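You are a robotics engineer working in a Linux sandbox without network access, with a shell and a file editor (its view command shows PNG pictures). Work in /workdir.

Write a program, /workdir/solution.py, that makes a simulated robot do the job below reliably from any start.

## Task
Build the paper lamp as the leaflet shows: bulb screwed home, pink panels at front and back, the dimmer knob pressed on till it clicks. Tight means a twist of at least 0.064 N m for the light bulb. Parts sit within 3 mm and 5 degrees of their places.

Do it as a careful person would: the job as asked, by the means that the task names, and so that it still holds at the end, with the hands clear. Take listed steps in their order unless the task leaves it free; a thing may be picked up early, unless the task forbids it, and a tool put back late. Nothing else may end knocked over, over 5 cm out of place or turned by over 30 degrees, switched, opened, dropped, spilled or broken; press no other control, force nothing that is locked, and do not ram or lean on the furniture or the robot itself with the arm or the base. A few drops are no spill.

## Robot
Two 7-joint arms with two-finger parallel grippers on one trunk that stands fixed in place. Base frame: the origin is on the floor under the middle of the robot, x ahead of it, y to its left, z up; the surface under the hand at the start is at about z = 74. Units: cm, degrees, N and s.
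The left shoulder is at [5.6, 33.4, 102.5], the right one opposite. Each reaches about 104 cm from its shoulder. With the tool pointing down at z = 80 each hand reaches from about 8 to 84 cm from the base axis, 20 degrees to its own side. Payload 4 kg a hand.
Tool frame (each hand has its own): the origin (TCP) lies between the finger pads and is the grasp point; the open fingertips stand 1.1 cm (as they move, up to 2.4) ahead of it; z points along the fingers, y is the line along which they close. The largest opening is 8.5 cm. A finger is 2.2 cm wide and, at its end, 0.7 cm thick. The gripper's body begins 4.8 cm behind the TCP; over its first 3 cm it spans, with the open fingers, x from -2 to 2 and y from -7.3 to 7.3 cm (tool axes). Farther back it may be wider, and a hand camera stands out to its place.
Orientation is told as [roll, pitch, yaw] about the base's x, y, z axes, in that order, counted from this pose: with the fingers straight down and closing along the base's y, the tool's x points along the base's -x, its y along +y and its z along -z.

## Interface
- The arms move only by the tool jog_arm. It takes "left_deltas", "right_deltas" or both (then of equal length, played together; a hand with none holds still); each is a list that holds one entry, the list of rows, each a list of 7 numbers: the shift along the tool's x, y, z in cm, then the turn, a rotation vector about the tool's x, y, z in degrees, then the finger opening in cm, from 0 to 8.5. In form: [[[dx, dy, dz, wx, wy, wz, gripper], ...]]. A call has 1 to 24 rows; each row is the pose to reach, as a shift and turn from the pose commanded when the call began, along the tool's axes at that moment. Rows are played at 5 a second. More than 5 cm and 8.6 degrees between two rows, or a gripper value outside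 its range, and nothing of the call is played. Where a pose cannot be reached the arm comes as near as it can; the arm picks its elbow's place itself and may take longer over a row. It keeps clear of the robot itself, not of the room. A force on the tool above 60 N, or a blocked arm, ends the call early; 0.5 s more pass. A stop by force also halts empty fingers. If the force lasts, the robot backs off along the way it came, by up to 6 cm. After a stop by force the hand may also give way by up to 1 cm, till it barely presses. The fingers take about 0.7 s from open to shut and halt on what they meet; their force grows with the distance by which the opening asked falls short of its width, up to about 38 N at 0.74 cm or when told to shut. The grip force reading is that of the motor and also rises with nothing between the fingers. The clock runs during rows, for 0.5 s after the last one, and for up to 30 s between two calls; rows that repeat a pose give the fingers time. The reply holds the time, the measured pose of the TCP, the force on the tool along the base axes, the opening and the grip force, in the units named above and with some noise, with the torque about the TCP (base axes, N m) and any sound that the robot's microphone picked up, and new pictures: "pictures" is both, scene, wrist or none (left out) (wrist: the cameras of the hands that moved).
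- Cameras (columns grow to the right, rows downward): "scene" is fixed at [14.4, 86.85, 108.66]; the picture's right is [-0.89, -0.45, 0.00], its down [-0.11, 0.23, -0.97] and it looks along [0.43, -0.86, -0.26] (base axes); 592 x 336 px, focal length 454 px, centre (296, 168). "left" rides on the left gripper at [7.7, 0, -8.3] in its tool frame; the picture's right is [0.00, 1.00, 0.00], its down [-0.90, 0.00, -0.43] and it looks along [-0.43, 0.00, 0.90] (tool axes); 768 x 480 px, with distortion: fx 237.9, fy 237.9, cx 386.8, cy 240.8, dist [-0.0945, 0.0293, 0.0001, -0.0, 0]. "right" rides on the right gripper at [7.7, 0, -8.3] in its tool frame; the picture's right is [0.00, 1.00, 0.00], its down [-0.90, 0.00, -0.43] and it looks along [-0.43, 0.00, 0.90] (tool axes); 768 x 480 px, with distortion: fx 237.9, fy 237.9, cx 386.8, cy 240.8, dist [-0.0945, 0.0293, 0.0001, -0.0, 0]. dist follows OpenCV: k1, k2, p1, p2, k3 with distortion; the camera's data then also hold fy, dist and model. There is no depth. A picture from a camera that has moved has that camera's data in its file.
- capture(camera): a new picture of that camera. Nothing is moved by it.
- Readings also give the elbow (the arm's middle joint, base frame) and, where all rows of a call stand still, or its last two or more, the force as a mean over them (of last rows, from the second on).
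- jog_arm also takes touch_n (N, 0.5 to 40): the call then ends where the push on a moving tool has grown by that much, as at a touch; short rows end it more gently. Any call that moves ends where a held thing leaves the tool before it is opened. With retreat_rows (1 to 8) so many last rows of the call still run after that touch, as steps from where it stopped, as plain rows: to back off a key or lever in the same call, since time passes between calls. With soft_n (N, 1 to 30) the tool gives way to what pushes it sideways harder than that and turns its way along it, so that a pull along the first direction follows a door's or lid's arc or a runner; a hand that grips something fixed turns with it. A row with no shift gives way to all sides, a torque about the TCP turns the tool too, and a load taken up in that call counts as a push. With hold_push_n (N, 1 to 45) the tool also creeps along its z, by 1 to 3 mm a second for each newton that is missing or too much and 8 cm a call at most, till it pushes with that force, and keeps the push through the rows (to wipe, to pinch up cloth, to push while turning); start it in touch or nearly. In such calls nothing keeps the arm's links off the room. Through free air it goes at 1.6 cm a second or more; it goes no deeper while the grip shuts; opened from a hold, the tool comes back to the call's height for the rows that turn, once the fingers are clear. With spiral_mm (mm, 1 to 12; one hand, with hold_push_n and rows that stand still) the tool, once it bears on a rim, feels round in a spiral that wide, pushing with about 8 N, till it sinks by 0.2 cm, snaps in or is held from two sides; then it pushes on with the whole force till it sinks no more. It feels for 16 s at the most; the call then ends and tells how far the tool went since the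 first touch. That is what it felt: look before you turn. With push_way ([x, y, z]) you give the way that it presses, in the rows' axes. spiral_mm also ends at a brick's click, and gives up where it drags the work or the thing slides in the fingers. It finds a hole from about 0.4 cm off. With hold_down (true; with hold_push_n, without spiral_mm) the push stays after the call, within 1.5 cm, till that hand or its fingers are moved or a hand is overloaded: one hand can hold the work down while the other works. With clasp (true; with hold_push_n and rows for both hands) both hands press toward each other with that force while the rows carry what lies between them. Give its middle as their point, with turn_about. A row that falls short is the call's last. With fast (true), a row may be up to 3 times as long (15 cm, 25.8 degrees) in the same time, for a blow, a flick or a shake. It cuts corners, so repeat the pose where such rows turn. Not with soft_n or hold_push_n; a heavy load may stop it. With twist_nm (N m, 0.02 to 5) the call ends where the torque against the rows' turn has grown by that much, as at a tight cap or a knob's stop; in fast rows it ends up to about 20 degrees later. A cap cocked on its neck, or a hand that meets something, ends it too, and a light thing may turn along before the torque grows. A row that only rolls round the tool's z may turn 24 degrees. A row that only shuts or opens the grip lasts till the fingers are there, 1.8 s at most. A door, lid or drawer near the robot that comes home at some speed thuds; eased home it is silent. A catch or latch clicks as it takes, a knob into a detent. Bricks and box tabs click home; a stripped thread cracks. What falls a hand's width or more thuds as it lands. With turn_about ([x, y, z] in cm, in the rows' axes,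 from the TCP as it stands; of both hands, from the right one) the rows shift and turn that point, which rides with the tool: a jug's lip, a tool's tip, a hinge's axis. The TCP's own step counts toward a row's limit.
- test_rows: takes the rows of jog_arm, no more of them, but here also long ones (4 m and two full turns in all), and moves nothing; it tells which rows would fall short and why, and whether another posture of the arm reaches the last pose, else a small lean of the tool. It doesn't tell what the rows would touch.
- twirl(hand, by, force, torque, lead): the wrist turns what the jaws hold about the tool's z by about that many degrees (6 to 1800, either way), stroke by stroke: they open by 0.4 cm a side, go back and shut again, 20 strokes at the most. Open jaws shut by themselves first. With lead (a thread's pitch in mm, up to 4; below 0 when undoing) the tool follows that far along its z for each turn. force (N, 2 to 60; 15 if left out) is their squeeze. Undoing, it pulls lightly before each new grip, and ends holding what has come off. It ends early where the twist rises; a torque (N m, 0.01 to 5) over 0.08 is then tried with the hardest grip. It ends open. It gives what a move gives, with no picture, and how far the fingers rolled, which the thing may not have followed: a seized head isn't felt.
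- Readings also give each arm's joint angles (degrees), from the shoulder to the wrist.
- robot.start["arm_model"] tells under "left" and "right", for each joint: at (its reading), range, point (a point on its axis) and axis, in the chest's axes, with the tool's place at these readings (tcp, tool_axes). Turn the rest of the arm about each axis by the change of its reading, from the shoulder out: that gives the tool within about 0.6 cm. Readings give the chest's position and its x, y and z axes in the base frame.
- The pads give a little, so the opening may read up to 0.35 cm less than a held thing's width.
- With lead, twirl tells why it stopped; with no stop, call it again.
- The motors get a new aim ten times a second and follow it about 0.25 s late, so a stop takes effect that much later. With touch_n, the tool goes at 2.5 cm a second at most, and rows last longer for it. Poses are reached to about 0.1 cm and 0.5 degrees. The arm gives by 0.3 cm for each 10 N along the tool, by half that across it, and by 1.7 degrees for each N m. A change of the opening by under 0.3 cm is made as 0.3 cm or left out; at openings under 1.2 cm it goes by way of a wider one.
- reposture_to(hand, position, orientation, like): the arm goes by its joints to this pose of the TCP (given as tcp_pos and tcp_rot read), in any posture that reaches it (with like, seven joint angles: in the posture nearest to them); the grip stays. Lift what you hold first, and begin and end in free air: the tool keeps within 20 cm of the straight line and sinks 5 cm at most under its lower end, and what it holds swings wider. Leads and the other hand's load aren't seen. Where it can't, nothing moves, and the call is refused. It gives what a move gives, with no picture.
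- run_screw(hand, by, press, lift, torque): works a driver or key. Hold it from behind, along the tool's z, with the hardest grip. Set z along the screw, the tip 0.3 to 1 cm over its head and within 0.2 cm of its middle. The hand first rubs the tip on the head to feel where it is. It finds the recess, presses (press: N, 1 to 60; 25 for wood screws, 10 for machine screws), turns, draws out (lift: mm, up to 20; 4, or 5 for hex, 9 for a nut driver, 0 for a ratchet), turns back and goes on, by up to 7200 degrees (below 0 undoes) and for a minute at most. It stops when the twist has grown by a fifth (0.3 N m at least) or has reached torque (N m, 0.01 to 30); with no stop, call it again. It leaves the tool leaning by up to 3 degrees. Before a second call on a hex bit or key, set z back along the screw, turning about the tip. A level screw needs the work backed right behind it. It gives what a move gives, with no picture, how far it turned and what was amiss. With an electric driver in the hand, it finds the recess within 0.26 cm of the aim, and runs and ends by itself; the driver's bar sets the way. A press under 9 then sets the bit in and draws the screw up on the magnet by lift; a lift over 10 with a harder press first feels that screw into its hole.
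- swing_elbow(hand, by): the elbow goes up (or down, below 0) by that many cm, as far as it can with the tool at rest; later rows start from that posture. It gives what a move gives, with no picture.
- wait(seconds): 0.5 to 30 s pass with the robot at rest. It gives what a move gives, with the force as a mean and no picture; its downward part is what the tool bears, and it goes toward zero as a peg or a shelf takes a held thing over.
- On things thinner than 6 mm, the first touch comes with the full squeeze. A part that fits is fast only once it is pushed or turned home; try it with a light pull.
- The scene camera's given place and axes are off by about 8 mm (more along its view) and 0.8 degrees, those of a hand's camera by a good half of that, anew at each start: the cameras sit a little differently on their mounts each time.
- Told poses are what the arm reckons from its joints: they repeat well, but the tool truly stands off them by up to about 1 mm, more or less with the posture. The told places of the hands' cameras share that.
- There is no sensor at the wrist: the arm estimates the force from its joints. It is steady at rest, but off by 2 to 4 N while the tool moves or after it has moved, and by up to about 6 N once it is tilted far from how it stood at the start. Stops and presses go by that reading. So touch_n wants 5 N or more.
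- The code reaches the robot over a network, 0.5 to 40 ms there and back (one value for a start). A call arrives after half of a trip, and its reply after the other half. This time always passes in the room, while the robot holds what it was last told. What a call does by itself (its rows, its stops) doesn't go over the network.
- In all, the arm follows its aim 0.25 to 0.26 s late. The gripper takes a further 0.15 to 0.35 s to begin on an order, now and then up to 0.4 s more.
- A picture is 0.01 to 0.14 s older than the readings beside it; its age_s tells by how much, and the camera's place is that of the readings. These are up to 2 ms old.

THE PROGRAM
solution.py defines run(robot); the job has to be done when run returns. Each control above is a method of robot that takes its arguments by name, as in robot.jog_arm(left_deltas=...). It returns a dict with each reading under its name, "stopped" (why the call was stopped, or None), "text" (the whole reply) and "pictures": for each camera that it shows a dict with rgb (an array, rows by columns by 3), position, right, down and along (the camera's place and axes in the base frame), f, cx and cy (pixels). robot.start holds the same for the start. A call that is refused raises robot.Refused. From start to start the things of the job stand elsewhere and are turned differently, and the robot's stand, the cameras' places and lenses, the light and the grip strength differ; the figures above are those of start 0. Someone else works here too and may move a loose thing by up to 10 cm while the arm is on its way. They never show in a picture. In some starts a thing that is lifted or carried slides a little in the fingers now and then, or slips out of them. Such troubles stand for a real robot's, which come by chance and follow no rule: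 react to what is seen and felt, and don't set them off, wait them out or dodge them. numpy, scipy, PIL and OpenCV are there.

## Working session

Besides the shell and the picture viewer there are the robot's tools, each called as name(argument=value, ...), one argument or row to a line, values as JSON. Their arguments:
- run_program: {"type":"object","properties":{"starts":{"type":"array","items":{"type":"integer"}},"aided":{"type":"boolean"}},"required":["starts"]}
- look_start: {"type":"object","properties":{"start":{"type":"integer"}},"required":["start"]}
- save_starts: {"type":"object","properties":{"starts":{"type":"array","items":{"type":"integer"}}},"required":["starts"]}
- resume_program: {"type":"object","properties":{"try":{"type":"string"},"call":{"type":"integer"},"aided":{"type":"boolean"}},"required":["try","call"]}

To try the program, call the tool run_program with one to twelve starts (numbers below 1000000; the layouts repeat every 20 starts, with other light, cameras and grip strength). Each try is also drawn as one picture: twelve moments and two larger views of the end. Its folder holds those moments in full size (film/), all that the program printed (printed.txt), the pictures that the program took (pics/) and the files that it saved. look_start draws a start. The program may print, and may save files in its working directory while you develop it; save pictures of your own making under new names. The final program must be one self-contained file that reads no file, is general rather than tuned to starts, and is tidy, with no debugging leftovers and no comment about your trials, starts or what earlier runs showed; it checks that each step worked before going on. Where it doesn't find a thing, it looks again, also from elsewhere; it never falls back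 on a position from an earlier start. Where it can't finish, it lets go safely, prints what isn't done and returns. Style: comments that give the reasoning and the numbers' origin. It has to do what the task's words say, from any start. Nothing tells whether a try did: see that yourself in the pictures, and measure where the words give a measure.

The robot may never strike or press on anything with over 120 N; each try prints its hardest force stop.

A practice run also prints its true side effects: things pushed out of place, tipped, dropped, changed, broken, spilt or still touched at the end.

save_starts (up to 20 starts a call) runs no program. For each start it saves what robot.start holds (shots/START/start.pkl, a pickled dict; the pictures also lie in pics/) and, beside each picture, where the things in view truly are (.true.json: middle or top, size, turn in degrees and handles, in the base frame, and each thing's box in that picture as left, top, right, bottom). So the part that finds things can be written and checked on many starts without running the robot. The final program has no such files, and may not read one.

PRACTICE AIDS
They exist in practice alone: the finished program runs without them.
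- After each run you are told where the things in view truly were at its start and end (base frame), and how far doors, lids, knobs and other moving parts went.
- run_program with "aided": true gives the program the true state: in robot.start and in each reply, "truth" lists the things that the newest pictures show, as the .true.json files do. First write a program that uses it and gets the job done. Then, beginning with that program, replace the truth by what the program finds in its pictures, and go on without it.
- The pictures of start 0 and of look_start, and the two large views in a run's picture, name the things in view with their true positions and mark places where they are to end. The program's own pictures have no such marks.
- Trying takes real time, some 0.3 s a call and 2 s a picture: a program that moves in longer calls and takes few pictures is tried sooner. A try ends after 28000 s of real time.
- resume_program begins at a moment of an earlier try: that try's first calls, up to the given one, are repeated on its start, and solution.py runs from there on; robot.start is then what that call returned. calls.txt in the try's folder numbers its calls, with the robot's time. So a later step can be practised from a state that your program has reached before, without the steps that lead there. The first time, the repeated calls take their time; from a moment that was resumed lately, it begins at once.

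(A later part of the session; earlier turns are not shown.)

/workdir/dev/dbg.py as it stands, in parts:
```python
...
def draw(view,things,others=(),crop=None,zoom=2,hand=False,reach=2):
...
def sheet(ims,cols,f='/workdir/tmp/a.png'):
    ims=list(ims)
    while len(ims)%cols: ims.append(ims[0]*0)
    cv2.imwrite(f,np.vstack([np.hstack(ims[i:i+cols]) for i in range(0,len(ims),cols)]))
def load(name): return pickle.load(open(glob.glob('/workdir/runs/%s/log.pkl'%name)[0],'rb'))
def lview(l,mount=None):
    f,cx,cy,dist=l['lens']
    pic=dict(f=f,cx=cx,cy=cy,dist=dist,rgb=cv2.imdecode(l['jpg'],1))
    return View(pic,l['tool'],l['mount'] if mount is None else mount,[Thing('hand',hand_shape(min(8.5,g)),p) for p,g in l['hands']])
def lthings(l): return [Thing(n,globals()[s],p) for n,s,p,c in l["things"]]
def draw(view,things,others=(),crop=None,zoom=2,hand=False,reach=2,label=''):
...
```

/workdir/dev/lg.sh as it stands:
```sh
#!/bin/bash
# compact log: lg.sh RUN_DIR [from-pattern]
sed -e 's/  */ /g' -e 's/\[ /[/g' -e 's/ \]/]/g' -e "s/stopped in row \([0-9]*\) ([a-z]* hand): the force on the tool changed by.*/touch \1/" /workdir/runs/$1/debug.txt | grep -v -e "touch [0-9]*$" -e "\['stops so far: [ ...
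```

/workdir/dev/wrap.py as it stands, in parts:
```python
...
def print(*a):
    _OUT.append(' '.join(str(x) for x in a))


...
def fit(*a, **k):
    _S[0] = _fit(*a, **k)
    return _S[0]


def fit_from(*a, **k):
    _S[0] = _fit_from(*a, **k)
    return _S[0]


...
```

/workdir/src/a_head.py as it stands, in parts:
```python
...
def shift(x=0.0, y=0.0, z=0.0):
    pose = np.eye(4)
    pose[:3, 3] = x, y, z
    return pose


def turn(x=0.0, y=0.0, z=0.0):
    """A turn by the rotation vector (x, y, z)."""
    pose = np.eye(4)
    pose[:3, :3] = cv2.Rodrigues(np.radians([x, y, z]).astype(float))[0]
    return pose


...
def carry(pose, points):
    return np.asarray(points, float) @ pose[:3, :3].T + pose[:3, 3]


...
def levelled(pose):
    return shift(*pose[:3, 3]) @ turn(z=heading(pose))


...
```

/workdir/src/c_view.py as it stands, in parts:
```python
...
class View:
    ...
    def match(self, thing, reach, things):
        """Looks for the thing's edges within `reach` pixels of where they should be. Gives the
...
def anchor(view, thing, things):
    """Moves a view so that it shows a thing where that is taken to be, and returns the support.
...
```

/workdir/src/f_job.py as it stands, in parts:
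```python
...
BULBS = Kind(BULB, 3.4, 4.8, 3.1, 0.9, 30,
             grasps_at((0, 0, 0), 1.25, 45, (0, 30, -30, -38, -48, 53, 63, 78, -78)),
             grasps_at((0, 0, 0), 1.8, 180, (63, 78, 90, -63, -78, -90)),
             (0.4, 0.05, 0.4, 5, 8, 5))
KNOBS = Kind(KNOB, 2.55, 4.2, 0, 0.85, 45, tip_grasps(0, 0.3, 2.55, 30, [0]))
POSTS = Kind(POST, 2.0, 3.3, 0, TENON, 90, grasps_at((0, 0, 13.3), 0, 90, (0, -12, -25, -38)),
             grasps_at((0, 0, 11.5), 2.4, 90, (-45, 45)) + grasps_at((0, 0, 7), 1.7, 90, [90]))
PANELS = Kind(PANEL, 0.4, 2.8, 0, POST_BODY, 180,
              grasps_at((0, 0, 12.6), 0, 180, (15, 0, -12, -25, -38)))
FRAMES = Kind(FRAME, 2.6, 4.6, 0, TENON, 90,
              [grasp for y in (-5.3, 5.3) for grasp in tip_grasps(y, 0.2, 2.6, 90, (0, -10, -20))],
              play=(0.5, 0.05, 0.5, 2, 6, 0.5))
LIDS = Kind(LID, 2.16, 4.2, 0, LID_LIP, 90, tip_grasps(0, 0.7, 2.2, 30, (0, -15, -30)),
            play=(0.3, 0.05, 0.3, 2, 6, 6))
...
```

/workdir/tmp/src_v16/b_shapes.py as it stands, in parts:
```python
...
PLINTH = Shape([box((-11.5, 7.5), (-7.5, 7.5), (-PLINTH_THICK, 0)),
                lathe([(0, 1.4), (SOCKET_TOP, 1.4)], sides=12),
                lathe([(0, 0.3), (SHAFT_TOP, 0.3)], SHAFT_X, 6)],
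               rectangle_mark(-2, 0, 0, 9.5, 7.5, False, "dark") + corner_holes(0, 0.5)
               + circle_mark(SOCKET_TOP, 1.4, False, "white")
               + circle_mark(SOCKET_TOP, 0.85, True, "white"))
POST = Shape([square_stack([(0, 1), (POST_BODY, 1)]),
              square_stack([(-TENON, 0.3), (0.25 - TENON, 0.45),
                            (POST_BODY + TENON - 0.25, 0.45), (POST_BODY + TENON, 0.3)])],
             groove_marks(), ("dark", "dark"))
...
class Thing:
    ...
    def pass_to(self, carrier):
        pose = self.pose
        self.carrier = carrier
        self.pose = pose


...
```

```bash
cd /workdir && W=170 dev/lg.sh 018_start100 | awk '/== white panel/{c++} c>=1' | grep -v " look " | head -150
```

```text
== white panel
 plan right [62.93 -43.9 87.04 -1.96 -14.86 -187.44] [57.8 0.12 89.18 0.36 -15.26 -179.93] grasp [0. 0. 12.6 -0. -165. -0.]
 near 0.99 [-0.12 -0.08 0. 0.01 0. -0.16]
 near 1.00 [0.02 -0.02 0.01 0. 0. 0.09]
 lamp 0.75 0.78 [57.99 -5.06 76.41 0.04 -0.04 0.12]
 gauge 0.90 [0.08 0.03 -0.08 0.53 0.17 0.28] off [0.11 -0.16 17.5 -1.03 0.23 -0.02]
 lamp 0.76 0.78 [57.97 -5.06 76.37 0.08 -0.05 0.15]
 gauge 0.91 [0.01 0. 0.05 -0.17 -0.06 -0.11] off [0.02 0.07 14.47 0.26 -0.13 0.03]
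 peck [-0.15 -0.08 14.43 -0.12 0.17 0.03] [0.6, 1.7, -2.0]
 sunk True 0.13 [0.4, 0.8, 2.4]
 lamp 0.78 0.83 [57.99 -5.11 76.38 0.1 -0.11 0.09]
 check 0.79 [0.04 0.05 0.06 0.15 0.05 0.2]
== white panel
 plan right [64.27 -34.5 87.04 -0.02 0.02 -187.5] [57.97 -10.34 88.97 0.1 -0.11 -179.91] grasp [0. 0. 12.6 0. 180. 0.]
 near 0.83 [0.32 0.1 -0.05 -0.01 -0.01 -0.02]
 near 0.85 [-0.03 -0.04 -0.01 -0.01 -0. 0.05]
 lamp 0.57 0.83 [57.94 -5.06 76.36 0.02 -0.03 0.09]
 gauge 0.96 [-0.13 0.03 -0.08 0.21 -0.01 0.18] off [0.07 -0.01 17.06 -0.29 -0.05 -0.37]
 lamp 0.64 0.82 [57.95 -4.99 76.31 0.18 -0.05 0.24]
 gauge 0.91 [0.01 0. 0.06 -0.04 -0.03 -0.07] off [-0.08 -0.04 14.44 0.21 0.3 0.15]
 peck [-0.07 -0.11 14.43 -0.09 0.3 0.35] [0.9, 0.1, -1.4]
 sunk True 0.09 [0.9, 1.1, 3.3]
 lamp 0.65 0.83 [57.89 -5.07 76.35 0.11 0.01 -0.]
 check 0.96 [-0. 0. 0.04 -0.05 0.09 0.4]
== pink panel
 plan right [63.63 -38.97 86.98 -1.96 -14.86 -187.47] [63.09 -5.09 88.95 15.11 0. -90.] grasp [0. 0. 12.6 -0. -165. -0.]
 near 0.99 [-0.04 -0.05 0.01 -0. 0. 0.25]
 near 0.99 [-0.02 0.04 0.04 0.01 -0. 0.04]
 lamp 0.76 0.67 [57.88 -4.97 76.31 0.02 0.02 0.29]
 gauge 0.95 [-0.07 0.05 0.11 -0.14 -0.15 -0.4] off [0.14 0.02 16.91 0.17 -0.17 -0.01]
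 lamp 0.75 0.68 [57.87 -5.04 76.36 -0.03 0.08 0.25]
 gauge 0.89 [0.03 0. -0.11 0.22 0.11 -0.02] off [-0.01 -0.03 14.52 -0.08 -0.1 0.13]
 peck [0.03 -0.03 14.52 0.02 0.29 -0.19] [0.0, 0.3, -2.4]
 sunk False 7.74 [-0.2, 1.4, -0.1]
 lamp 0.72 0.66 [58.25 -5.61 76.36 -0.02 0.02 -2.8]
 gauge 0.33 [0. 0. 0. 0. -0. -0.] off [-3.41 -0.06 14.55 2.93 0.59 4.33]
 peck [0.03 -0.08 14.48 -0.04 -0.11 -0.25] [0.0, -0.5, -1.1]
 sunk False 8.02 [-0.1, 3.7, 0.2]
 lamp 0.63 0.82 [58.33 -5.75 76.36 -0.12 0.03 -3.35]
 gauge 0.41 [0.91 -0.03 0.75 -1.15 -14.66 -0.21] off [0.07 0.74 14.47 3.38 -14.15 0.82]
 peck [0.03 0.18 14.59 0.16 -0.27 0.03] [-0.7, 0.5, -1.8]
 sunk False 9.01 [0.8, -0.3, 0.7]
 peck [0.09 0.01 14.46 0.15 -0.37 -0.47] [0.2, 1.5, -1.7]
 sunk False 9.01 [0.3, 0.4, -0.6]
 peck [-0.11 -0.02 14.44 0.16 0.03 -0.07] [0.0, -0.8, -1.1]
 sunk False 9.04 [-0.5, 0.9, -0.9]
 peck [0.11 -0.09 14.44 -0.02 -0.07 -0.27] [-0.5, 0.4, -0.9]
 sunk False 8.99 [-0.3, 0.7, -1.2]
 lamp 0.54 0.70 [58.33 -5.71 76.44 0.09 0.06 -3.62]
 gauge 0.31 [0. 0. 0. -0. -0. 0.] off [0.09 -0.06 14.41 -0.24 -0.07 0.25]
 peck [-0.19 0.1 14.55 -0.15 -0.07 0.2] [-0.9, 0.5, -3.5]
 sunk False 8.94 [-1.2, -1.0, -0.5]
 peck [0.08 -0.12 14.53 -0.24 0.03 -0.35] [0.0, 1.4, -1.9]
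 sunk False 8.96 [-0.1, 0.0, -1.9]
 peck [-0.09 -0.12 14.46 0.28 -0.18 -0.05] [-0.3, 0.9, -1.5]
 sunk False 8.95 [-0.3, 0.2, -0.9]
 peck [0.11 0.22 14.53 0.29 0.12 -0.25] [-0.7, -0.3, -2.4]
 sunk False 8.91 [-0.2, 0.8, -0.4]
 lamp 0.54 0.84 [58.35 -5.66 76.51 0.03 0.12 -3.6]
 gauge 0.44 [-0.38 0.01 1.01 -1.13 -0.78 0.1] off [0.24 0.37 13.45 1.19 -0.71 -0.65]
 peck [-0.13 0.26 14.47 0.08 0.2 -0.2] [-0.6, 1.1, -1.1]
 sunk False 7.86 [1.0, 0.7, -0.1]
 peck [-0.01 -0.26 14.53 0.07 -0.1 0.1] [0.0, 0.4, -1.0]
 sunk False 7.87 [-1.0, -0.2, -1.5]
 peck [-0.28 -0.06 14.52 -0.01 0.1 0.15] [0.7, 0.6, -3.4]
 sunk False 7.92 [0.1, 1.3, -0.3]
 peck [0.32 -0.03 14.49 0.16 -0.2 -0.15] [-0.4, 1.2, -2.5]
 sunk False 7.80 [0.3, 0.4, -1.8]
 lamp 0.60 0.68 [58.35 -5.68 76.52 0.01 0.1 -3.57]
 gauge 0.26 [0. 0. -0. -0. 0. 0.] off [0.3 -0.04 14.46 0.13 -0.18 -0.18]
 peck [-0.21 0.14 14.53 -0.21 0.13 -0.17] [0.3, 1.2, -1.8]
 sunk False 7.95 [0.0, 1.7, -0.7]
 peck [0.27 -0.18 14.54 0.3 -0.18 -0.28] [-0.9, 1.8, -2.6]
 sunk False 7.79 [0.2, 1.3, -1.3]
 peck [-0.22 -0.26 14.46 -0.3 0.03 0.18] [-0.3, 1.1, -1.0]
 sunk False 7.74 [-0.8, 0.9, -1.8]
 peck [0.32 0.25 14.54 0.13 -0.28 0.42] [-0.8, 1.5, -2.7]
 sunk False 7.65 [0.2, 1.2, -0.1]
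Setback: the pink panel does not go into its seat.
 set down [63.64 -39.02 74.43 0.03 0.01 172.82]
 among False 0.30
 among True 0.87
 stock pink panel 0.87 [61.26 -43.81 76.85] lean 90 views 6 [((61.3, -43.8, 76.8), 84.0, 90)]
 check 0.87 [37.64 -6.87 0.32 -89.78 3.2 0.18]
 plan NONE 0
 lay out pink panel
 plan NONE 0
 lay out pink panel
 plan NONE 0
 lay out pink panel
 plan NONE 0
 lay out pink panel
 plan NONE 0
 lay out pink panel
Stopped: neither hand has a clear way with the pink panel. Not done: pink panels, top frame, lid.
calls 786 pictures 122 real 1810 cpu 93
```

View /workdir/runs/018_start100/film.png

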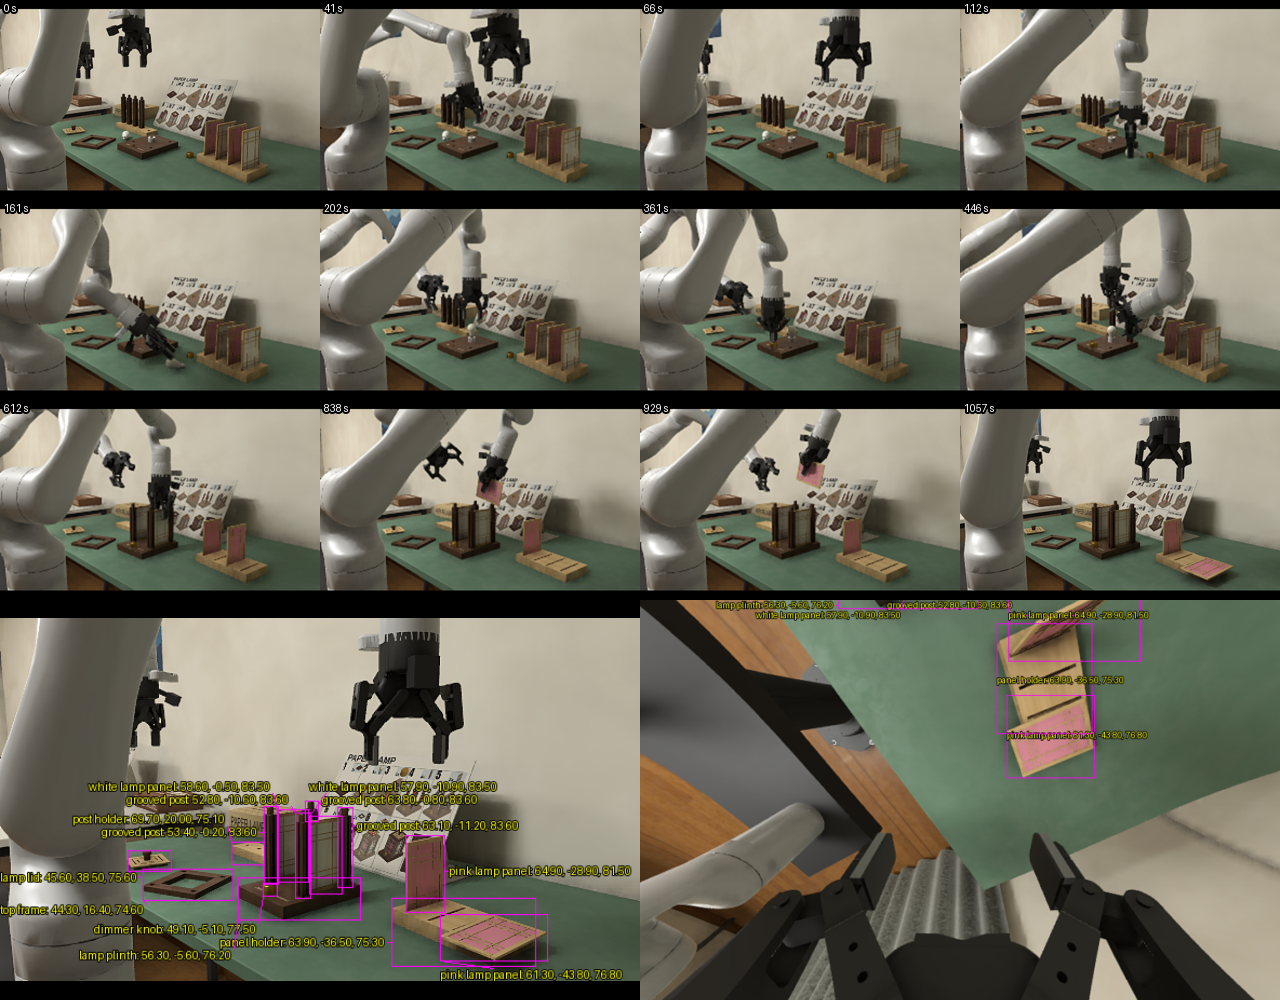

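```bash
cd /workdir && W=200 dev/lg.sh 018_start100 | awk '/== pink panel/{c++} c>=1' | head -32; grep -n -A14 "peck \[ *0.03 *-0.03 *14.52" runs/018_start100/debug.txt | cut -c1-250; head -3 runs/018_start100/calls.txt | cut -c1-300
```

```text
== pink panel
 plan right [63.63 -38.97 86.98 -1.96 -14.86 -187.47] [63.09 -5.09 88.95 15.11 0. -90.] grasp [0. 0. 12.6 -0. -165. -0.]
 look 100 right call 462 t 617.3 [63.7 -39. 94.1 -2.2 -14.8 -187.3] q [-1 32 7 86 -4 48 2] [56. -31.] elbow 138
 near 0.99 [-0.04 -0.05 0.01 -0. 0. 0.25]
 look 101 right call 465 t 620.0 [63.7 -39. 90.5 -1.8 -14.6 -187.] q [-2 34 6 88 -5 43 3] [51. -33.] elbow 137
 near 0.99 [-0.02 0.04 0.04 0.01 -0. 0.04]
 look 102 right call 478 t 639.9 [63. -5. 106. 15. 0.1 -90.1] q [13 45 -19 40 0 90 64] [91. 58.] elbow 132
 look 103 left call 479 t 639.9 [54.1 6.2 105.3 -17.2 -47.1 60.3] q [65 10 34 118 50 7 38] [42. 8.] elbow 144
 lamp 0.76 0.67 [57.88 -4.97 76.31 0.02 0.02 0.29]
 gauge 0.95 [-0.07 0.05 0.11 -0.14 -0.15 -0.4] off [0.14 0.02 16.91 0.17 -0.17 -0.01]
 look 104 right call 482 t 643.3 [63. -4.9 103.5 14.9 0.2 -90.1] q [12 45 -19 45 0 85 64] [86. 57.] elbow 132
 look 105 left call 483 t 643.3 [54.1 6.2 105.3 -17.2 -47.1 60.3] q [65 10 34 118 50 7 38] [42. 8.] elbow 144
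 lamp 0.75 0.68 [57.87 -5.04 76.36 -0.03 0.08 0.25]
 gauge 0.89 [0.03 0. -0.11 0.22 0.11 -0.02] off [-0.01 -0.03 14.52 -0.08 -0.1 0.13]
 peck [0.03 -0.03 14.52 0.02 0.29 -0.19] [0.0, 0.3, -2.4]
 sunk False 7.74 [-0.2, 1.4, -0.1]
 look 106 right call 506 t 671.5 [62.9 -2.5 103.5 15.6 -2.5 -88.5] q [14 44 -20 48 1 81 64] [82. 56.] elbow 133
 look 107 left call 507 t 671.5 [54.1 6.2 105.3 -17.2 -47.1 60.3] q [65 10 34 118 50 7 38] [42. 8.] elbow 144
 lamp 0.72 0.66 [58.25 -5.61 76.36 -0.02 0.02 -2.8]
 gauge 0.33 [0. 0. 0. 0. -0. -0.] off [-3.41 -0.06 14.55 2.93 0.59 4.33]
 peck [0.03 -0.08 14.48 -0.04 -0.11 -0.25] [0.0, -0.5, -1.1]
 sunk False 8.02 [-0.1, 3.7, 0.2]
 look 108 right call 549 t 725.9 [63.6 -4. 103.5 15.3 -2.8 -92.3] q [13 44 -20 47 1 81 62] [82. 54.] elbow 133
 look 109 left call 550 t 725.9 [59.2 11.6 100. -61. 10.7 180.1] q [-18 51 -26 72 -42 77 15] [73. 10.] elbow 129
 lamp 0.63 0.82 [58.33 -5.75 76.36 -0.12 0.03 -3.35]
 gauge 0.41 [0.91 -0.03 0.75 -1.15 -14.66 -0.21] off [0.07 0.74 14.47 3.38 -14.15 0.82]
 peck [0.03 0.18 14.59 0.16 -0.27 0.03] [-0.7, 0.5, -1.8]
 sunk False 9.01 [0.8, -0.3, 0.7]
 peck [0.09 0.01 14.46 0.15 -0.37 -0.47] [0.2, 1.5, -1.7]
 sunk False 9.01 [0.3, 0.4, -0.6]
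 peck [-0.11 -0.02 14.44 0.16 0.03 -0.07] [0.0, -0.8, -1.1]
 sunk False 9.04 [-0.5, 0.9, -0.9]
254:  peck [ 0.03 -0.03 14.52  0.02  0.29 -0.19] [0.0, 0.3, -2.4]
255-   [489 649s jog_arm] ["stopped in row 7 (right hand): the force on the tool changed by as much as was asked; the commanded pose now lies on the row's line, as far along as the tool go"]
256-   [492 655s jog_arm] ["stopped in row 10 (right hand): the force on the tool changed by as much as was asked; the commanded pose now lies on the row's line, as far along as the tool g"]
257-   [494 657s jog_arm] ["stopped in row 4 (right hand): the force on the tool changed by as much as was asked; the commanded pose now lies on the row's line, as far along as the tool go"]
258-   [496 660s jog_arm] ["stopped in row 3 (right hand): the force on the tool changed by as much as was asked; the commanded pose now lies on the row's line, as far along as the tool go"]
259-   [498 662s jog_arm] ["stopped in row 3 (right hand): the force on the tool changed by as much as was asked; the commanded pose now lies on the row's line, as far along as the tool go"]
260-   [500 665s jog_arm] ["stopped in row 5 (right hand): the force on the tool changed by as much as was asked; the commanded pose now lies on the row's line, as far along as the tool go"]
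261-   [502 667s jog_arm] ["stopped in row 2 (right hand): the force on the tool changed by as much as was asked; the commanded pose now lies on the row's line, as far along as the tool go"]
262-   [503 669s jog_arm] ["stopped in row 4 (right hand): the force on the tool changed by as much as was asked; the commanded pose now lies on the row's line, as far along as the tool go"]
263-    sunk False 7.74 [-0.2, 1.4, -0.1]
264-   look 106 right call 506 t 671.5 [ 62.9  -2.5 103.5  15.6  -2.5 -88.5] q [ 14  44 -20  48   1  81  64] [82. 56.] elbow 133
265-   look 107 left call 507 t 671.5 [ 54.1   6.2 105.3 -17.2 -47.1  60.3] q [ 65  10  34 118  50   7  38] [42.  8.] elbow 144
266-  lamp 0.72 0.66 [58.25 -5.61 76.36 -0.02  0.02 -2.8 ]
267-  gauge 0.33 [ 0.  0.  0.  0. -0. -0.] off [-3.41 -0.06 14.55  2.93  0.59  4.33]
268-  peck [ 0.03 -0.08 14.48 -0.04 -0.11 -0.25] [0.0, -0.5, -1.1]
1 1.3 s jog_arm
2 4.1 s reposture_to
3 4.8 s jog_arm
```

```bash
cd /workdir && python3 - <<'EOF'
import glob,re,collections
import numpy as np
for kind in ('bulb','knob','post','panel','frame','lid'):
    n=0;out=[]
    for f in sorted(glob.glob('runs/01[2356]_*/debug.txt')):
        cur=None;seq=None
        for l in open(f):
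            if l.startswith('=='): cur=l
            if cur and kind in cur:
                if l.startswith('  peck'):
                    if seq is not None and (len(seq)>1 or any(float(x[1:])>.3 for x in seq)): out.append((f[5:-10],seq,'FAIL'))
                    seq=[];n+=1
                m=re.match(r' +(touch|again) at ([-\d.]+)',l)
                if m and seq is not None: seq.append(m[1][0]+m[2])
                if l.startswith('  check'):
                    if seq and any(float(x[1:])>.3 for x in seq): out.append((f[5:-10],seq))
                    seq=None
    print(kind,n)
    for o in out: print('   ',o)
EOF
```

```text
bulb 24
    ('013_start8', ['t0.68', 'a0.69'], 'FAIL')
    ('015_start26', ['t0.66', 't0.09'])
    ('015_start27', ['t0.73', 't0.22'])
    ('015_start38', ['t0.64', 't0.14'])
    ('016_start48', ['t0.64', 't0.09'])
    ('016_start49', ['t0.67', 't0.09'])
    ('016_start56', ['t0.68', 't0.15'])
knob 18
post 86
    ('013_start0', ['t1.84', 'a1.84'], 'FAIL')
    ('013_start4', ['t1.56', 'a1.56'], 'FAIL')
    ('013_start4', ['t1.55', 'a1.55'], 'FAIL')
    ('015_start26', ['t1.83', 'a1.83'], 'FAIL')
    ('015_start26', ['t0.53', 'a0.5'], 'FAIL')
    ('015_start27', ['t1.51', 'a1.5'], 'FAIL')
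    ('015_start27', ['t1.62', 'a1.57'], 'FAIL')
    ('015_start36', ['t1.46'])
    ('016_start48', ['t1.56', 'a1.56'], 'FAIL')
    ('016_start48', ['t1.58', 'a1.58'], 'FAIL')
    ('016_start48', ['t1.64', 'a1.64'], 'FAIL')
    ('016_start49', ['t1.6'])
    ('016_start56', ['t1.46', 'a1.46'], 'FAIL')
    ('016_start56', ['t1.58', 'a1.58'], 'FAIL')
    ('016_start56', ['t1.77', 'a1.77'], 'FAIL')
    ('016_start56', ['t0.43', 't0.18'])
panel 68
    ('015_start37', ['t0.52', 'a0.52'], 'FAIL')
    ('016_start56', ['t13.99', 't0.12'])
    ('016_start56', ['t14.03', 'a14.01'], 'FAIL')
frame 16
lid 16
```

```bash
cd /workdir && cat > tmp/q.py <<'EOF'
exec(open('/workdir/dev/dbg.py').read())
L=load('018_start100');ims=[]
for i in (104,105,106,107):
    l=L[i];v=lview(l);T=lthings(l)
    held=[t for t,(n,s,p,c) in zip(T,l['things']) if c=='right']
    posts=[t for t in T if t.shape is POST]
    ims.append(draw(v,held+posts,T,crop=(640,560),zoom=2.2,reach=0,label=i))
    print(i,[(x['name'],x['centre'],x['yaw'],x['tilt']) for x in l['truth'] if 'post' in x['name'] or 'pink' in x['name'] or 'plinth' in x['name']])
sheet(ims,2)
EOF
python3 tmp/q.py
```

```text
104 [('grooved post', [52.7, 0.2, 83.6], -90.0, 0), ('grooved post', [52.7, -10.2, 83.6], 0.0, 0), ('grooved post', [63.1, 0.2, 83.6], 0.0, 0), ('grooved post', [63.1, -10.2, 83.6], 180.0, 0), ('pink lamp panel', [64.9, -28.9, 81.5], -7.0, 1), ('pink lamp panel', [63.0, -4.9, 98.0], 90.0, 0), ('lamp plinth', [55.9, -5.0, 76.2], -90.0, 0), ('post holder', [69.7, 20.0, 75.1], -92.0, 0)]
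105 [('grooved post', [52.7, 0.2, 83.6], -90.0, 0), ('grooved post', [52.7, -10.2, 83.6], 0.0, 0), ('grooved post', [63.1, 0.2, 83.6], 0.0, 0), ('grooved post', [63.1, -10.2, 83.6], 180.0, 0), ('pink lamp panel', [64.9, -28.9, 81.5], -7.0, 1), ('pink lamp panel', [63.0, -4.9, 98.0], 90.0, 0), ('lamp plinth', [55.9, -5.0, 76.2], -90.0, 0), ('post holder', [69.7, 20.0, 75.1], -92.0, 0)]
106 [('grooved post', [53.3, -0.1, 83.6], -93.0, 0), ('grooved post', [52.8, -10.5, 83.6], -4.0, 0), ('grooved post', [63.7, -0.7, 83.6], -3.0, 0), ('grooved post', [63.1, -11.0, 83.6], 177.0, 0), ('pink lamp panel', [64.9, -28.9, 81.5], -7.0, 1), ('pink lamp panel', [63.0, -4.6, 100.2], 88.0, 45), ('lamp plinth', [56.2, -5.5, 76.2], -93.0, 0), ('post holder', [69.7, 20.0, 75.1], -92.0, 0)]
107 [('grooved post', [53.3, -0.1, 83.6], -93.0, 0), ('grooved post', [52.8, -10.5, 83.6], -4.0, 0), ('grooved post', [63.7, -0.7, 83.6], -3.0, 0), ('grooved post', [63.1, -11.0, 83.6], 177.0, 0), ('pink lamp panel', [64.9, -28.9, 81.5], -7.0, 1), ('pink lamp panel', [63.0, -4.6, 100.2], 88.0, 45), ('lamp plinth', [56.2, -5.5, 76.2], -93.0, 0), ('post holder', [69.7, 20.0, 75.1], -92.0, 0)]
```

View /workdir/tmp/a.png

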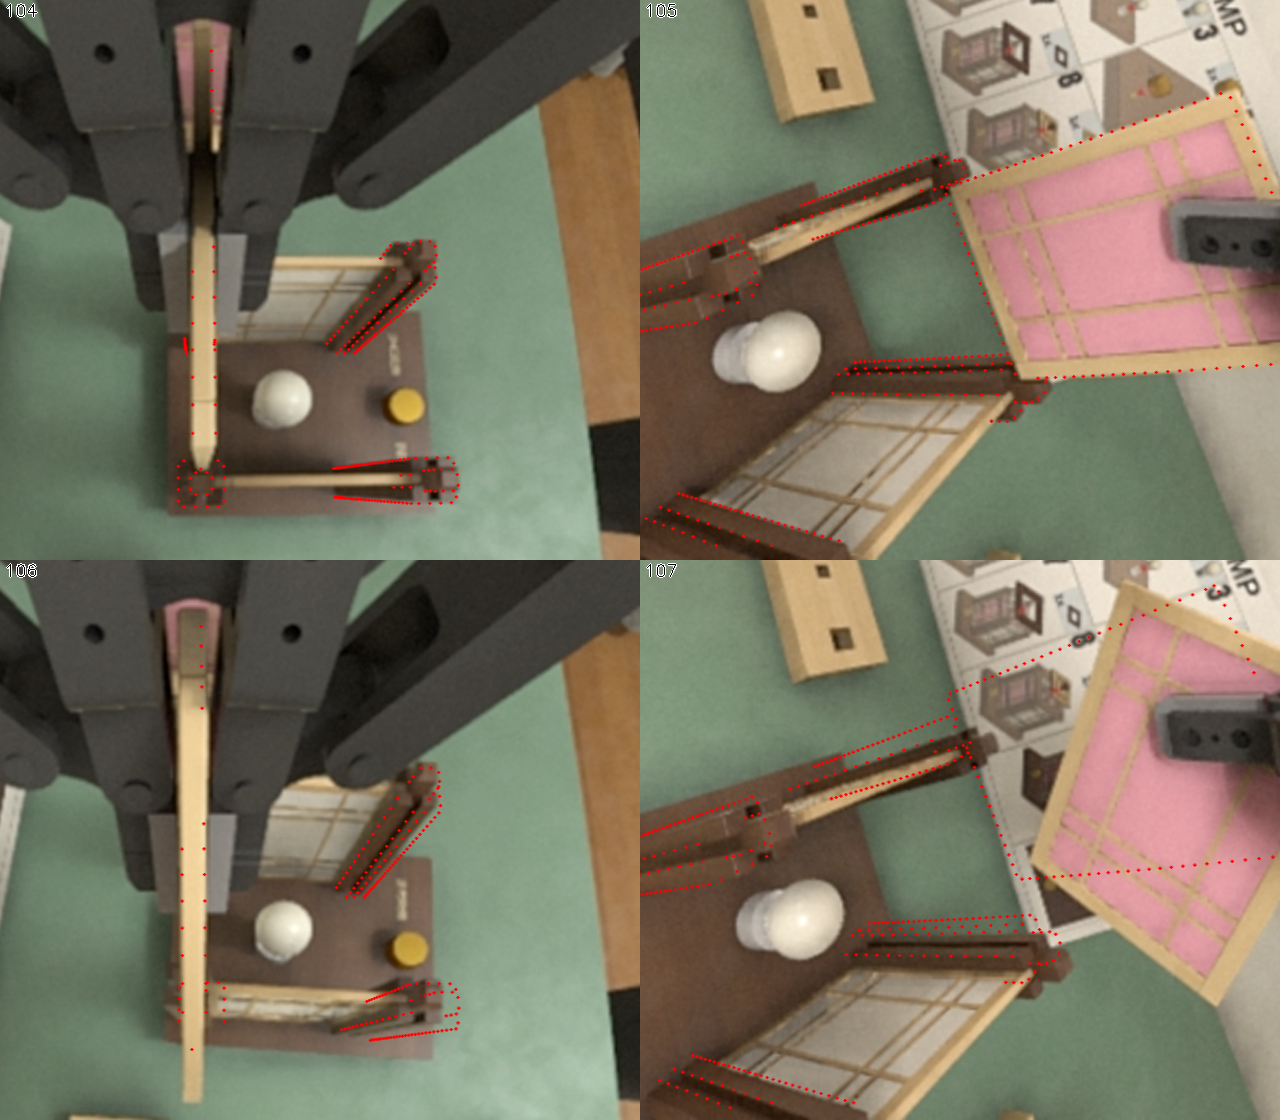

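```bash
cd /workdir && W=170 dev/lg.sh 015_start37 | grep -v " look " | grep -B9 -A14 "touch at 0.52"; echo; W=170 dev/lg.sh 015_start26 | grep -v " look " | grep -B12 -A10 "touch at 0.53"; echo; W=170 dev/lg.sh 016_start56 | grep -v " look " | grep -B7 -A4 "touch at 0.43"; grep -h "gauge" runs/01[2-6]_*/debug.txt -H | grep -e " 21.34" -e "-11.14" -e " 14.45" -e " 1.56 " | cut -c1-150
```

```text
== pink panel
 plan 1.0 right [61.48 -35.47 86.98 -0.02 0.02 8.2] [57.98 -9.92 88.97 -0.13 -0.1 90.28]
 near 0.96 [-0.03 -0.07 -0.04 0.01 0.01 -0.25]
 near 0.98 [0.02 0.05 0.03 -0. 0. 0.27]
 lamp 0.57 0.71 [52.84 -9.98 76.35 0.09 -0.13 0.15] [-0.28 0.19 -0.08 0.41 -0.29 0.12]
 gauge 0.92 [-0.04 0.1 0.42 0.27 0.09 -0.56] off [-0.01 -0.01 16.77 0.33 -0.38 0.8]
 lamp 0.59 0.71 [52.8 -9.98 76.32 0.03 -0.08 0.24] [-0.35 0.21 -0.09 0.37 -0.21 0.25]
 gauge 0.95 [-0.04 -0. 0.02 0.01 0.08 -0.02] off [0.06 0.03 14.5 -0.11 -0.2 0.24]
 peck [0 0] [-0.07 0.04 14.49 0.2 0.2 0.04] [0.6, -1.0, 1.5]
 touch at 0.52 [-0.5, -0.3, 2.4]
 again at 0.52 [-0.3, -0.5, 1.1]
 lamp 0.62 0.7 [52.82 -10.02 76.34 0.02 -0.12 0.01] [-0.31 0.19 -0.08 0.37 -0.29 0.05]
 gauge 0.91 [-0.01 -0.01 0.45 -0.01 0.68 0.06] off [-0.03 -0.02 14.08 0.14 -0.47 0.2]
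 peck [0 0] [-0.12 -0.03 14.51 -0.15 0.24 0.31] [1.0, -0.5, 1.0]
 lamp 0.58 0.67 [52.81 -9.99 76.33 0.04 -0.19 0.15] [-0.33 0.2 -0.1 0.44 -0.26 0.19]
 check 0.98 [-0. -0.01 -0.01 0.12 0.02 -0.16]
== pink panel
 plan 0.4 right [60.13 -25.97 86.97 -0.03 0.03 8.22] [47.57 -10.01 88.92 0.04 -0.19 90.15]
 near 0.95 [0.05 -0.05 -0. 0. 0.03 0.21]
 near 0.94 [0. 0.03 0.02 -0.02 0.01 0.05]
 lamp 0.59 0.76 [52.87 -9.95 76.26 -0.12 0.01 0.27] [0.03 0.36 -0.12 0.01 -0.31 -0.06]
 gauge 0.81 [-0.37 0.04 0.07 0.14 1.18 -0.29] off [-0.07 -0.07 17.02 0.25 -0.96 0.11]
 lamp 0.66 0.75 [52.87 -9.97 76.29 -0.11 -0.08 0.09] [0.01 0.33 -0.09 0.04 -0.35 -0.29]
 gauge 0.85 [0.21 0.02 -0.03 -0.03 -0.85 0.1] off [0.1 0.03 14.46 -0.07 0.48 0.2]

 near 0.84 [-0.25 -0.33 -0.14 -0.37 0.04 -0.08]
 near 0.8 [-0.09 -0.02 -0.05 -0.18 -0.03 0.15]
 lamp 0.68 0.89 [47.89 -15.2 76.56 -0.06 0.14 -0.67] [0.02 0.12 0.04 -0.15 -0.17 -0.74]
 gauge 0.64 [-0.27 -0.13 -0.05 -0.72 2.64 -0.69] off [0.69 0.15 4.25 -0.05 -2.57 0.7]
 lamp 0.68 0.86 [47.91 -15.19 76.55 0.06 0.22 -0.73] [0.03 0.11 0.01 -0.06 -0.11 -0.74]
 gauge 0.65 [-0.11 -0.02 -0.19 0.13 -0.47 0.21] off [-0.08 -0.02 2.32 -0.01 0.28 0.07]
 peck [0 0] [0.08 -0.01 2.21 0.07 -0.32 0.03] [-0.7, 2.0, -3.1]
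 touch at 1.83 [-0.4, 1.4, -1.7]
 again at 1.83 [-0.1, 1.4, -2.2]
 lamp 0.68 0.88 [47.89 -15.19 76.55 -0.03 0.2 -0.69] [0.02 0.12 0.01 -0.14 -0.11 -0.73]
 gauge 0.63 [0.07 0. 0.18 -0.14 0.84 -0.12] off [0.26 -0.01 1.9 -0.03 -1.07 0.15]
 peck [0 0] [-0.05 -0.01 2.07 -0.02 0.03 0.16] [0.5, 1.0, -2.2]
 touch at 0.53 [1.5, 0.1, -1.4]
 again at 0.5 [1.0, 0.3, -1.3]
 lamp 0.73 0.92 [47.91 -15.23 76.57 0.08 0.23 -0.81] [-0.16 0.02 0.09 0.52 0.05 -0.66]
 gauge 0.66 [0.54 -0.03 -0.18 -0.03 -2.34 -0.04] off [-0.02 -0.01 2. 0.03 2.26 0.34]
 peck [0.11 0.] [-0.05 0.08 2. 0.1 -0.04 -0.01] [0.8, 1.3, -0.5]
 lamp 0.77 0.9 [47.89 -15.21 76.55 -0.08 0.15 -0.72] [-0.19 0.04 0.09 0.33 -0.05 -0.51]
 check 0.68 [0.02 0.06 0.01 -0.37 0.1 -2.5]
== post
 plan 1.9 left [59.5 11.19 89.34 -11.72 -0.65 -83.83] [53.19 -10.06 89.83 -12.08 0.3 -90.7]
 near 0.86 [0.24 -0.05 -0.01 0.27 -0.23 0.78]
 near 0.8 [0.01 0.01 -0.03 0.05 -0.05 0.01]

 again at 1.58 [-1.0, 2.3, 1.2]
 lamp 0.83 0.57 [52.95 -0.04 76.6 0. 0.18 -0.11] [-0.02 0.01 -0.04 0.25 0.38 -0.65]
 gauge 0.63 [-0.16 0.01 -0.17 0.27 1.29 -0.36] off [0.13 0.13 2.28 0.53 -1.27 0.32]
 peck [0.11 0.] [0.01 0.08 2.13 0.17 0.34 0.32] [-1.0, 2.2, -0.6]
 touch at 1.77 [-0.8, 1.4, 0.2]
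 again at 1.77 [0.0, 0.9, 0.6]
 peck [-0.11 0.] [0.02 -0.09 2.1 0.16 -0.06 -0.08] [-1.2, 2.5, -0.7]
 touch at 0.43 [-0.8, 1.6, -1.0]
 touch at 0.18 [-1.5, 2.1, 1.3]
 lamp 0.87 0.59 [52.9 -0.03 76.62 0.01 0.08 -0.32] [-0.06 0. -0.02 0.21 0.32 -0.74]
 check 0.64 [0.16 -0.11 -0.06 0.1 -0.46 2.03]
== post
runs/015_start27/debug.txt:  gauge 0.65 [-0.49  0.01  0.15 -0.54 21.34  0.2 ] off [ 0.09 -0.07  3.28 -0.07 21.37  0.63]
runs/015_start38/debug.txt:  gauge 0.65 [  0.19   0.01   0.15  -0.51 -11.14   0.8 ] off [ -0.02  -0.03   3.36   1.24 -10.96  -0.32]
runs/015_start38/debug.txt:  gauge 0.76 [-0.42 -0.01  0.05  0.67 14.45  0.95] off [ 0.15 -0.02  1.42 -0.21 14.3  -1.62]
runs/015_start38/debug.txt:  gauge 0.83 [ 0.81  0.    1.56 -0.2  -0.23 -0.35] off [ 0.02  0.01 15.3  -0.19  0.49  0.49]
runs/016_start49/debug.txt:  gauge 0.83 [-0.03  0.    0.02 -0.01  0.16 -0.17] off [-0.04  0.06 14.45  0.16 -0.08 -0.12]
```

```bash
cd /workdir && cat > dev/g1.py <<'EOF'
# offline test of the in-hand measure: the believed grip is put off by a slide, and the fit has to find its way back
exec(open('/workdir/dev/dbg.py').read())
import time,collections
KINDS={'BULB':BULBS,'KNOB':KNOBS,'POST':POSTS,'PANEL':PANELS,'FRAME':FRAMES,'LID':LIDS}
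def cases(run):
    L=load(run);last=None
    for i in range(len(L)-1):
        l,m=L[i],L[i+1]
        held=[k for k,t in enumerate(l['things']) if t[3]==l['arm']]
        if not held or l['t']!=m['t'] or m['arm']==l['arm'] or held[0]==last: continue
        last=held[0];T=lthings(l);pl=[t for t in T if t.shape is PLINTH][0]
        for t,(n,s,p,c) in zip(T,l['things']):
            if c=='plinth': t.pass_to(pl);t.stands_true=s in('POST','FRAME')
        own,side=lview(l),lview(m);pl.pose=levelled(pl.pose);fit([own],pl,T,(0.5,0.5,0.1,0.2,0.2,1));anchor(side,pl,T)
        yield i,l['things'][held[0]][1],T[held[0]],[own,side],T,l['tool']
def measure(part,V,T,kind,tool):
    held=inv(tool)@part.pose
    return fit_from([tool@shift(x,0,z)@turn(y=a)@held for x,z,a in SLIDES],V,part,T,kind.play,tool)
if __name__=='__main__':
    if len(sys.argv)>2: exec(open(sys.argv[2]).read())
    R=collections.defaultdict(list)
    for run in sys.argv[1].split(','):
        for i,s,part,V,T,tool in cases(run):
            kind=KINDS[s];s0=fit(V,part,T,kind.play,tool);fit(V,part,T,kind.play,tool);true=part.pose
            row=[]
            for x,z,a in ((0,0,0),(0,.7,0),(0,1.3,0),(0,2,0),(.8,1.5,0),(-.8,0,0),(0,0,8),(0,.5,-20),(.5,0,40)):
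                if s in('KNOB','LID','BULB','FRAME') and z>1.4: row.append(np.nan);continue
                part.pose=tool@inv(shift(x,0,z)@turn(y=a))@inv(tool)@true;t0=time.time()
                sup=measure(part,V,T,kind,tool)
                tip=(0,0,-4) if s=='BULB' else (0,0,0)
                row.append(norm(carry(part.pose,tip)-carry(true,tip)));R['t'].append(time.time()-t0)
            print(run[4:],i,s,'%.2f'%s0,np.array(row),'%.1fs'%np.mean(R['t'][-7:]),flush=True);R[s].append(row)
    for s in KINDS: print(s,len(R[s]),'wrong',(np.array(R[s])>.25).sum(0))
EOF
cat > tmp/v0.py <<'EOF'
SLIDES=list(itertools.product((0,-1,1),(0,1,2,-1),(0,-12,12)))
EOF
export OMP_NUM_THREADS=1 OPENBLAS_NUM_THREADS=1; (timeout 560 python3 dev/g1.py 018_start101,016_start56 tmp/v0.py > tmp/p0.txt 2>&1 &) ; timeout 560 python3 dev/g1.py 018_start27,015_start26 tmp/v0.py > tmp/p1.txt 2>&1; sleep 20; cat tmp/p0.txt tmp/p1.txt
```

```text
start101 16 BULB 0.91 [0.   0.01 0.01  nan  nan 0.01 0.01 0.02 0.43] 0.1s
start101 28 KNOB 0.69 [0.   0.   0.    nan  nan 0.01 0.03 0.04 0.08] 0.1s
start101 38 POST 0.77 [ 0.    0.69  1.17  2.09  1.1   0.38  0.    1.1  10.18] 0.4s
start101 46 POST 0.83 [0.   0.   1.26 1.9  2.35 0.   0.   0.86 7.86] 0.3s
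start101 54 POST 0.83 [ 0.01  0.01  1.35  1.97  1.79  0.04  0.01  0.93 11.86] 0.3s
start101 62 POST 0.85 [ 0.    0.69  1.29  2.05  2.02  0.01  0.02  0.69 12.73] 0.4s
start101 70 PANEL 0.92 [0.   0.   0.   0.   0.   0.   0.   0.   5.95] 0.3s
start101 80 PANEL 0.92 [0.   0.   0.   0.   0.   0.   0.   0.   5.72] 0.3s
start101 88 PANEL 0.92 [0.   0.01 1.13 2.04 0.   0.   0.   0.14 4.52] 0.3s
start101 96 PANEL 0.96 [0.   0.   1.24 1.97 1.01 0.   0.   0.   8.3 ] 0.2s
start101 104 FRAME 0.60 [0.   0.   0.    nan  nan 0.01 0.   0.   1.59] 2.0s
start101 112 LID 0.79 [0.  0.  0.  nan nan 0.  0.  0.  0.5] 0.3s
start56 16 BULB 0.83 [0.   0.   0.    nan  nan 0.27 0.01 0.03 1.33] 0.3s
start56 28 KNOB 0.72 [0.   0.   0.    nan  nan 0.   0.01 0.01 0.04] 0.1s
start56 38 POST 0.83 [0.   0.   0.89 1.56 1.56 0.   0.   0.   5.83] 0.3s
start56 46 POST 0.80 [ 0.01  0.57  1.27  2.11  2.11  0.5   0.01  0.54 11.88] 0.3s
start56 54 POST 0.59 [0.02 0.05 0.06 0.02 0.06 0.01 0.05 0.01 4.63] 1.8s
start56 66 POST 0.75 [0.   0.03 0.05 0.   0.08 0.09 0.1  0.5  6.23] 0.4s
start56 74 PANEL 0.95 [0.   0.   0.   0.   0.   0.   0.   0.   4.51] 0.3s
start56 82 PANEL 0.93 [0.01 0.01 0.01 0.01 0.01 0.01 0.01 0.01 7.58] 0.3s
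start56 90 PANEL 0.68 [0.01 0.01 0.01 0.01 0.04 0.   0.03 0.02 2.47] 0.4s
start56 98 PANEL 0.93 [0.   0.   0.91 0.98 0.91 0.   0.   0.   5.2 ] 0.2s
start56 108 FRAME 0.57 [0.   0.   0.    nan  nan 0.   0.   0.   2.99] 2.0s
start56 116 LID 0.88 [0.   0.   0.    nan  nan 0.   0.01 0.   0.41] 0.3s
BULB 2 wrong [0 0 0 0 0 1 0 0 2]
KNOB 2 wrong [0 0 0 0 0 0 0 0 0]
POST 8 wrong [0 3 6 6 6 2 0 6 8]
PANEL 8 wrong [0 0 3 3 2 0 0 0 8]
FRAME 2 wrong [0 0 0 0 0 0 0 0 2]
LID 2 wrong [0 0 0 0 0 0 0 0 2]
start27 30 BULB 0.83 [0.01 0.   0.    nan  nan 0.01 0.01 0.03 2.48] 0.1s
start27 42 KNOB 0.31 [0.04 0.01 0.01  nan  nan 0.05 0.09 0.06 0.09] 1.2s
start27 52 POST 0.84 [0.01 0.77 1.27 1.95 1.53 0.46 0.01 0.77 6.9 ] 0.4s
start27 60 POST 0.81 [ 0.01  0.01  1.26  1.98  1.55  0.01  0.01  0.05 12.42] 0.4s
start27 68 POST 0.78 [ 0.01  0.71  1.2   2.1   1.16  0.01  0.    0.18 10.69] 0.4s
start27 76 POST 0.78 [0.01 0.45 1.3  2.09 1.3  0.27 0.01 0.93 7.28] 0.4s
start27 84 PANEL 0.90 [0.   0.   0.   2.14 2.64 0.   0.   0.   7.55] 0.3s
start27 92 PANEL 0.93 [0.   0.   1.43 2.65 2.65 0.   0.   0.   5.23] 0.3s
start27 100 PANEL 0.87 [0.02 0.   0.02 0.02 0.03 0.02 0.02 0.02 9.16] 0.3s
start27 108 PANEL 0.93 [ 0.    0.91  1.26  1.98  1.55  0.    0.    0.65 10.26] 0.2s
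start27 116 FRAME 0.57 [0.   0.   0.    nan  nan 0.   0.   0.   3.04] 2.1s
start27 124 LID 0.74 [0.   0.   0.    nan  nan 0.   0.   0.   1.49] 0.3s
start26 16 BULB 0.78 [0.   0.   0.    nan  nan 0.   1.99 0.01 1.99] 0.1s
start26 28 KNOB 0.79 [0.   0.01 0.    nan  nan 0.01 0.03 0.09 0.15] 0.2s
start26 38 POST 0.62 [0.02 0.1  0.1  0.02 0.03 0.01 0.65 0.49 0.31] 1.9s
start26 50 POST 0.72 [0.02 0.01 0.   0.02 0.02 0.07 0.18 0.01 0.14] 0.3s
start26 58 POST 0.77 [0.   0.   0.   0.   0.   0.01 0.37 0.   1.01] 0.4s
start26 66 POST 0.71 [0.   0.62 1.31 1.98 2.07 0.   0.05 0.61 5.72] 0.3s
start26 74 PANEL 0.94 [0.   0.   0.   2.13 2.66 0.   0.   0.   6.16] 0.3s
start26 82 PANEL 0.95 [0.   0.   0.8  2.64 2.63 0.   0.   0.   5.29] 0.3s
start26 90 PANEL 0.74 [0.   0.04 0.23 0.64 0.62 0.05 0.64 0.04 6.95] 0.3s
start26 98 PANEL 0.96 [0.   0.   0.   1.04 1.03 0.   0.   0.   7.36] 0.3s
start26 106 FRAME 0.69 [0.07 0.08 0.08  nan  nan 0.14 0.08 0.08 1.6 ] 0.5s
start26 114 LID 0.87 [0.   0.   0.    nan  nan 0.   0.   0.   0.72] 0.3s
BULB 2 wrong [0 0 0 0 0 0 1 0 2]
KNOB 2 wrong [0 0 0 0 0 0 0 0 0]
POST 8 wrong [0 4 5 5 5 2 2 4 7]
PANEL 8 wrong [0 1 3 7 7 0 1 1 8]
FRAME 2 wrong [0 0 0 0 0 0 0 0 2]
LID 2 wrong [0 0 0 0 0 0 0 0 2]
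```

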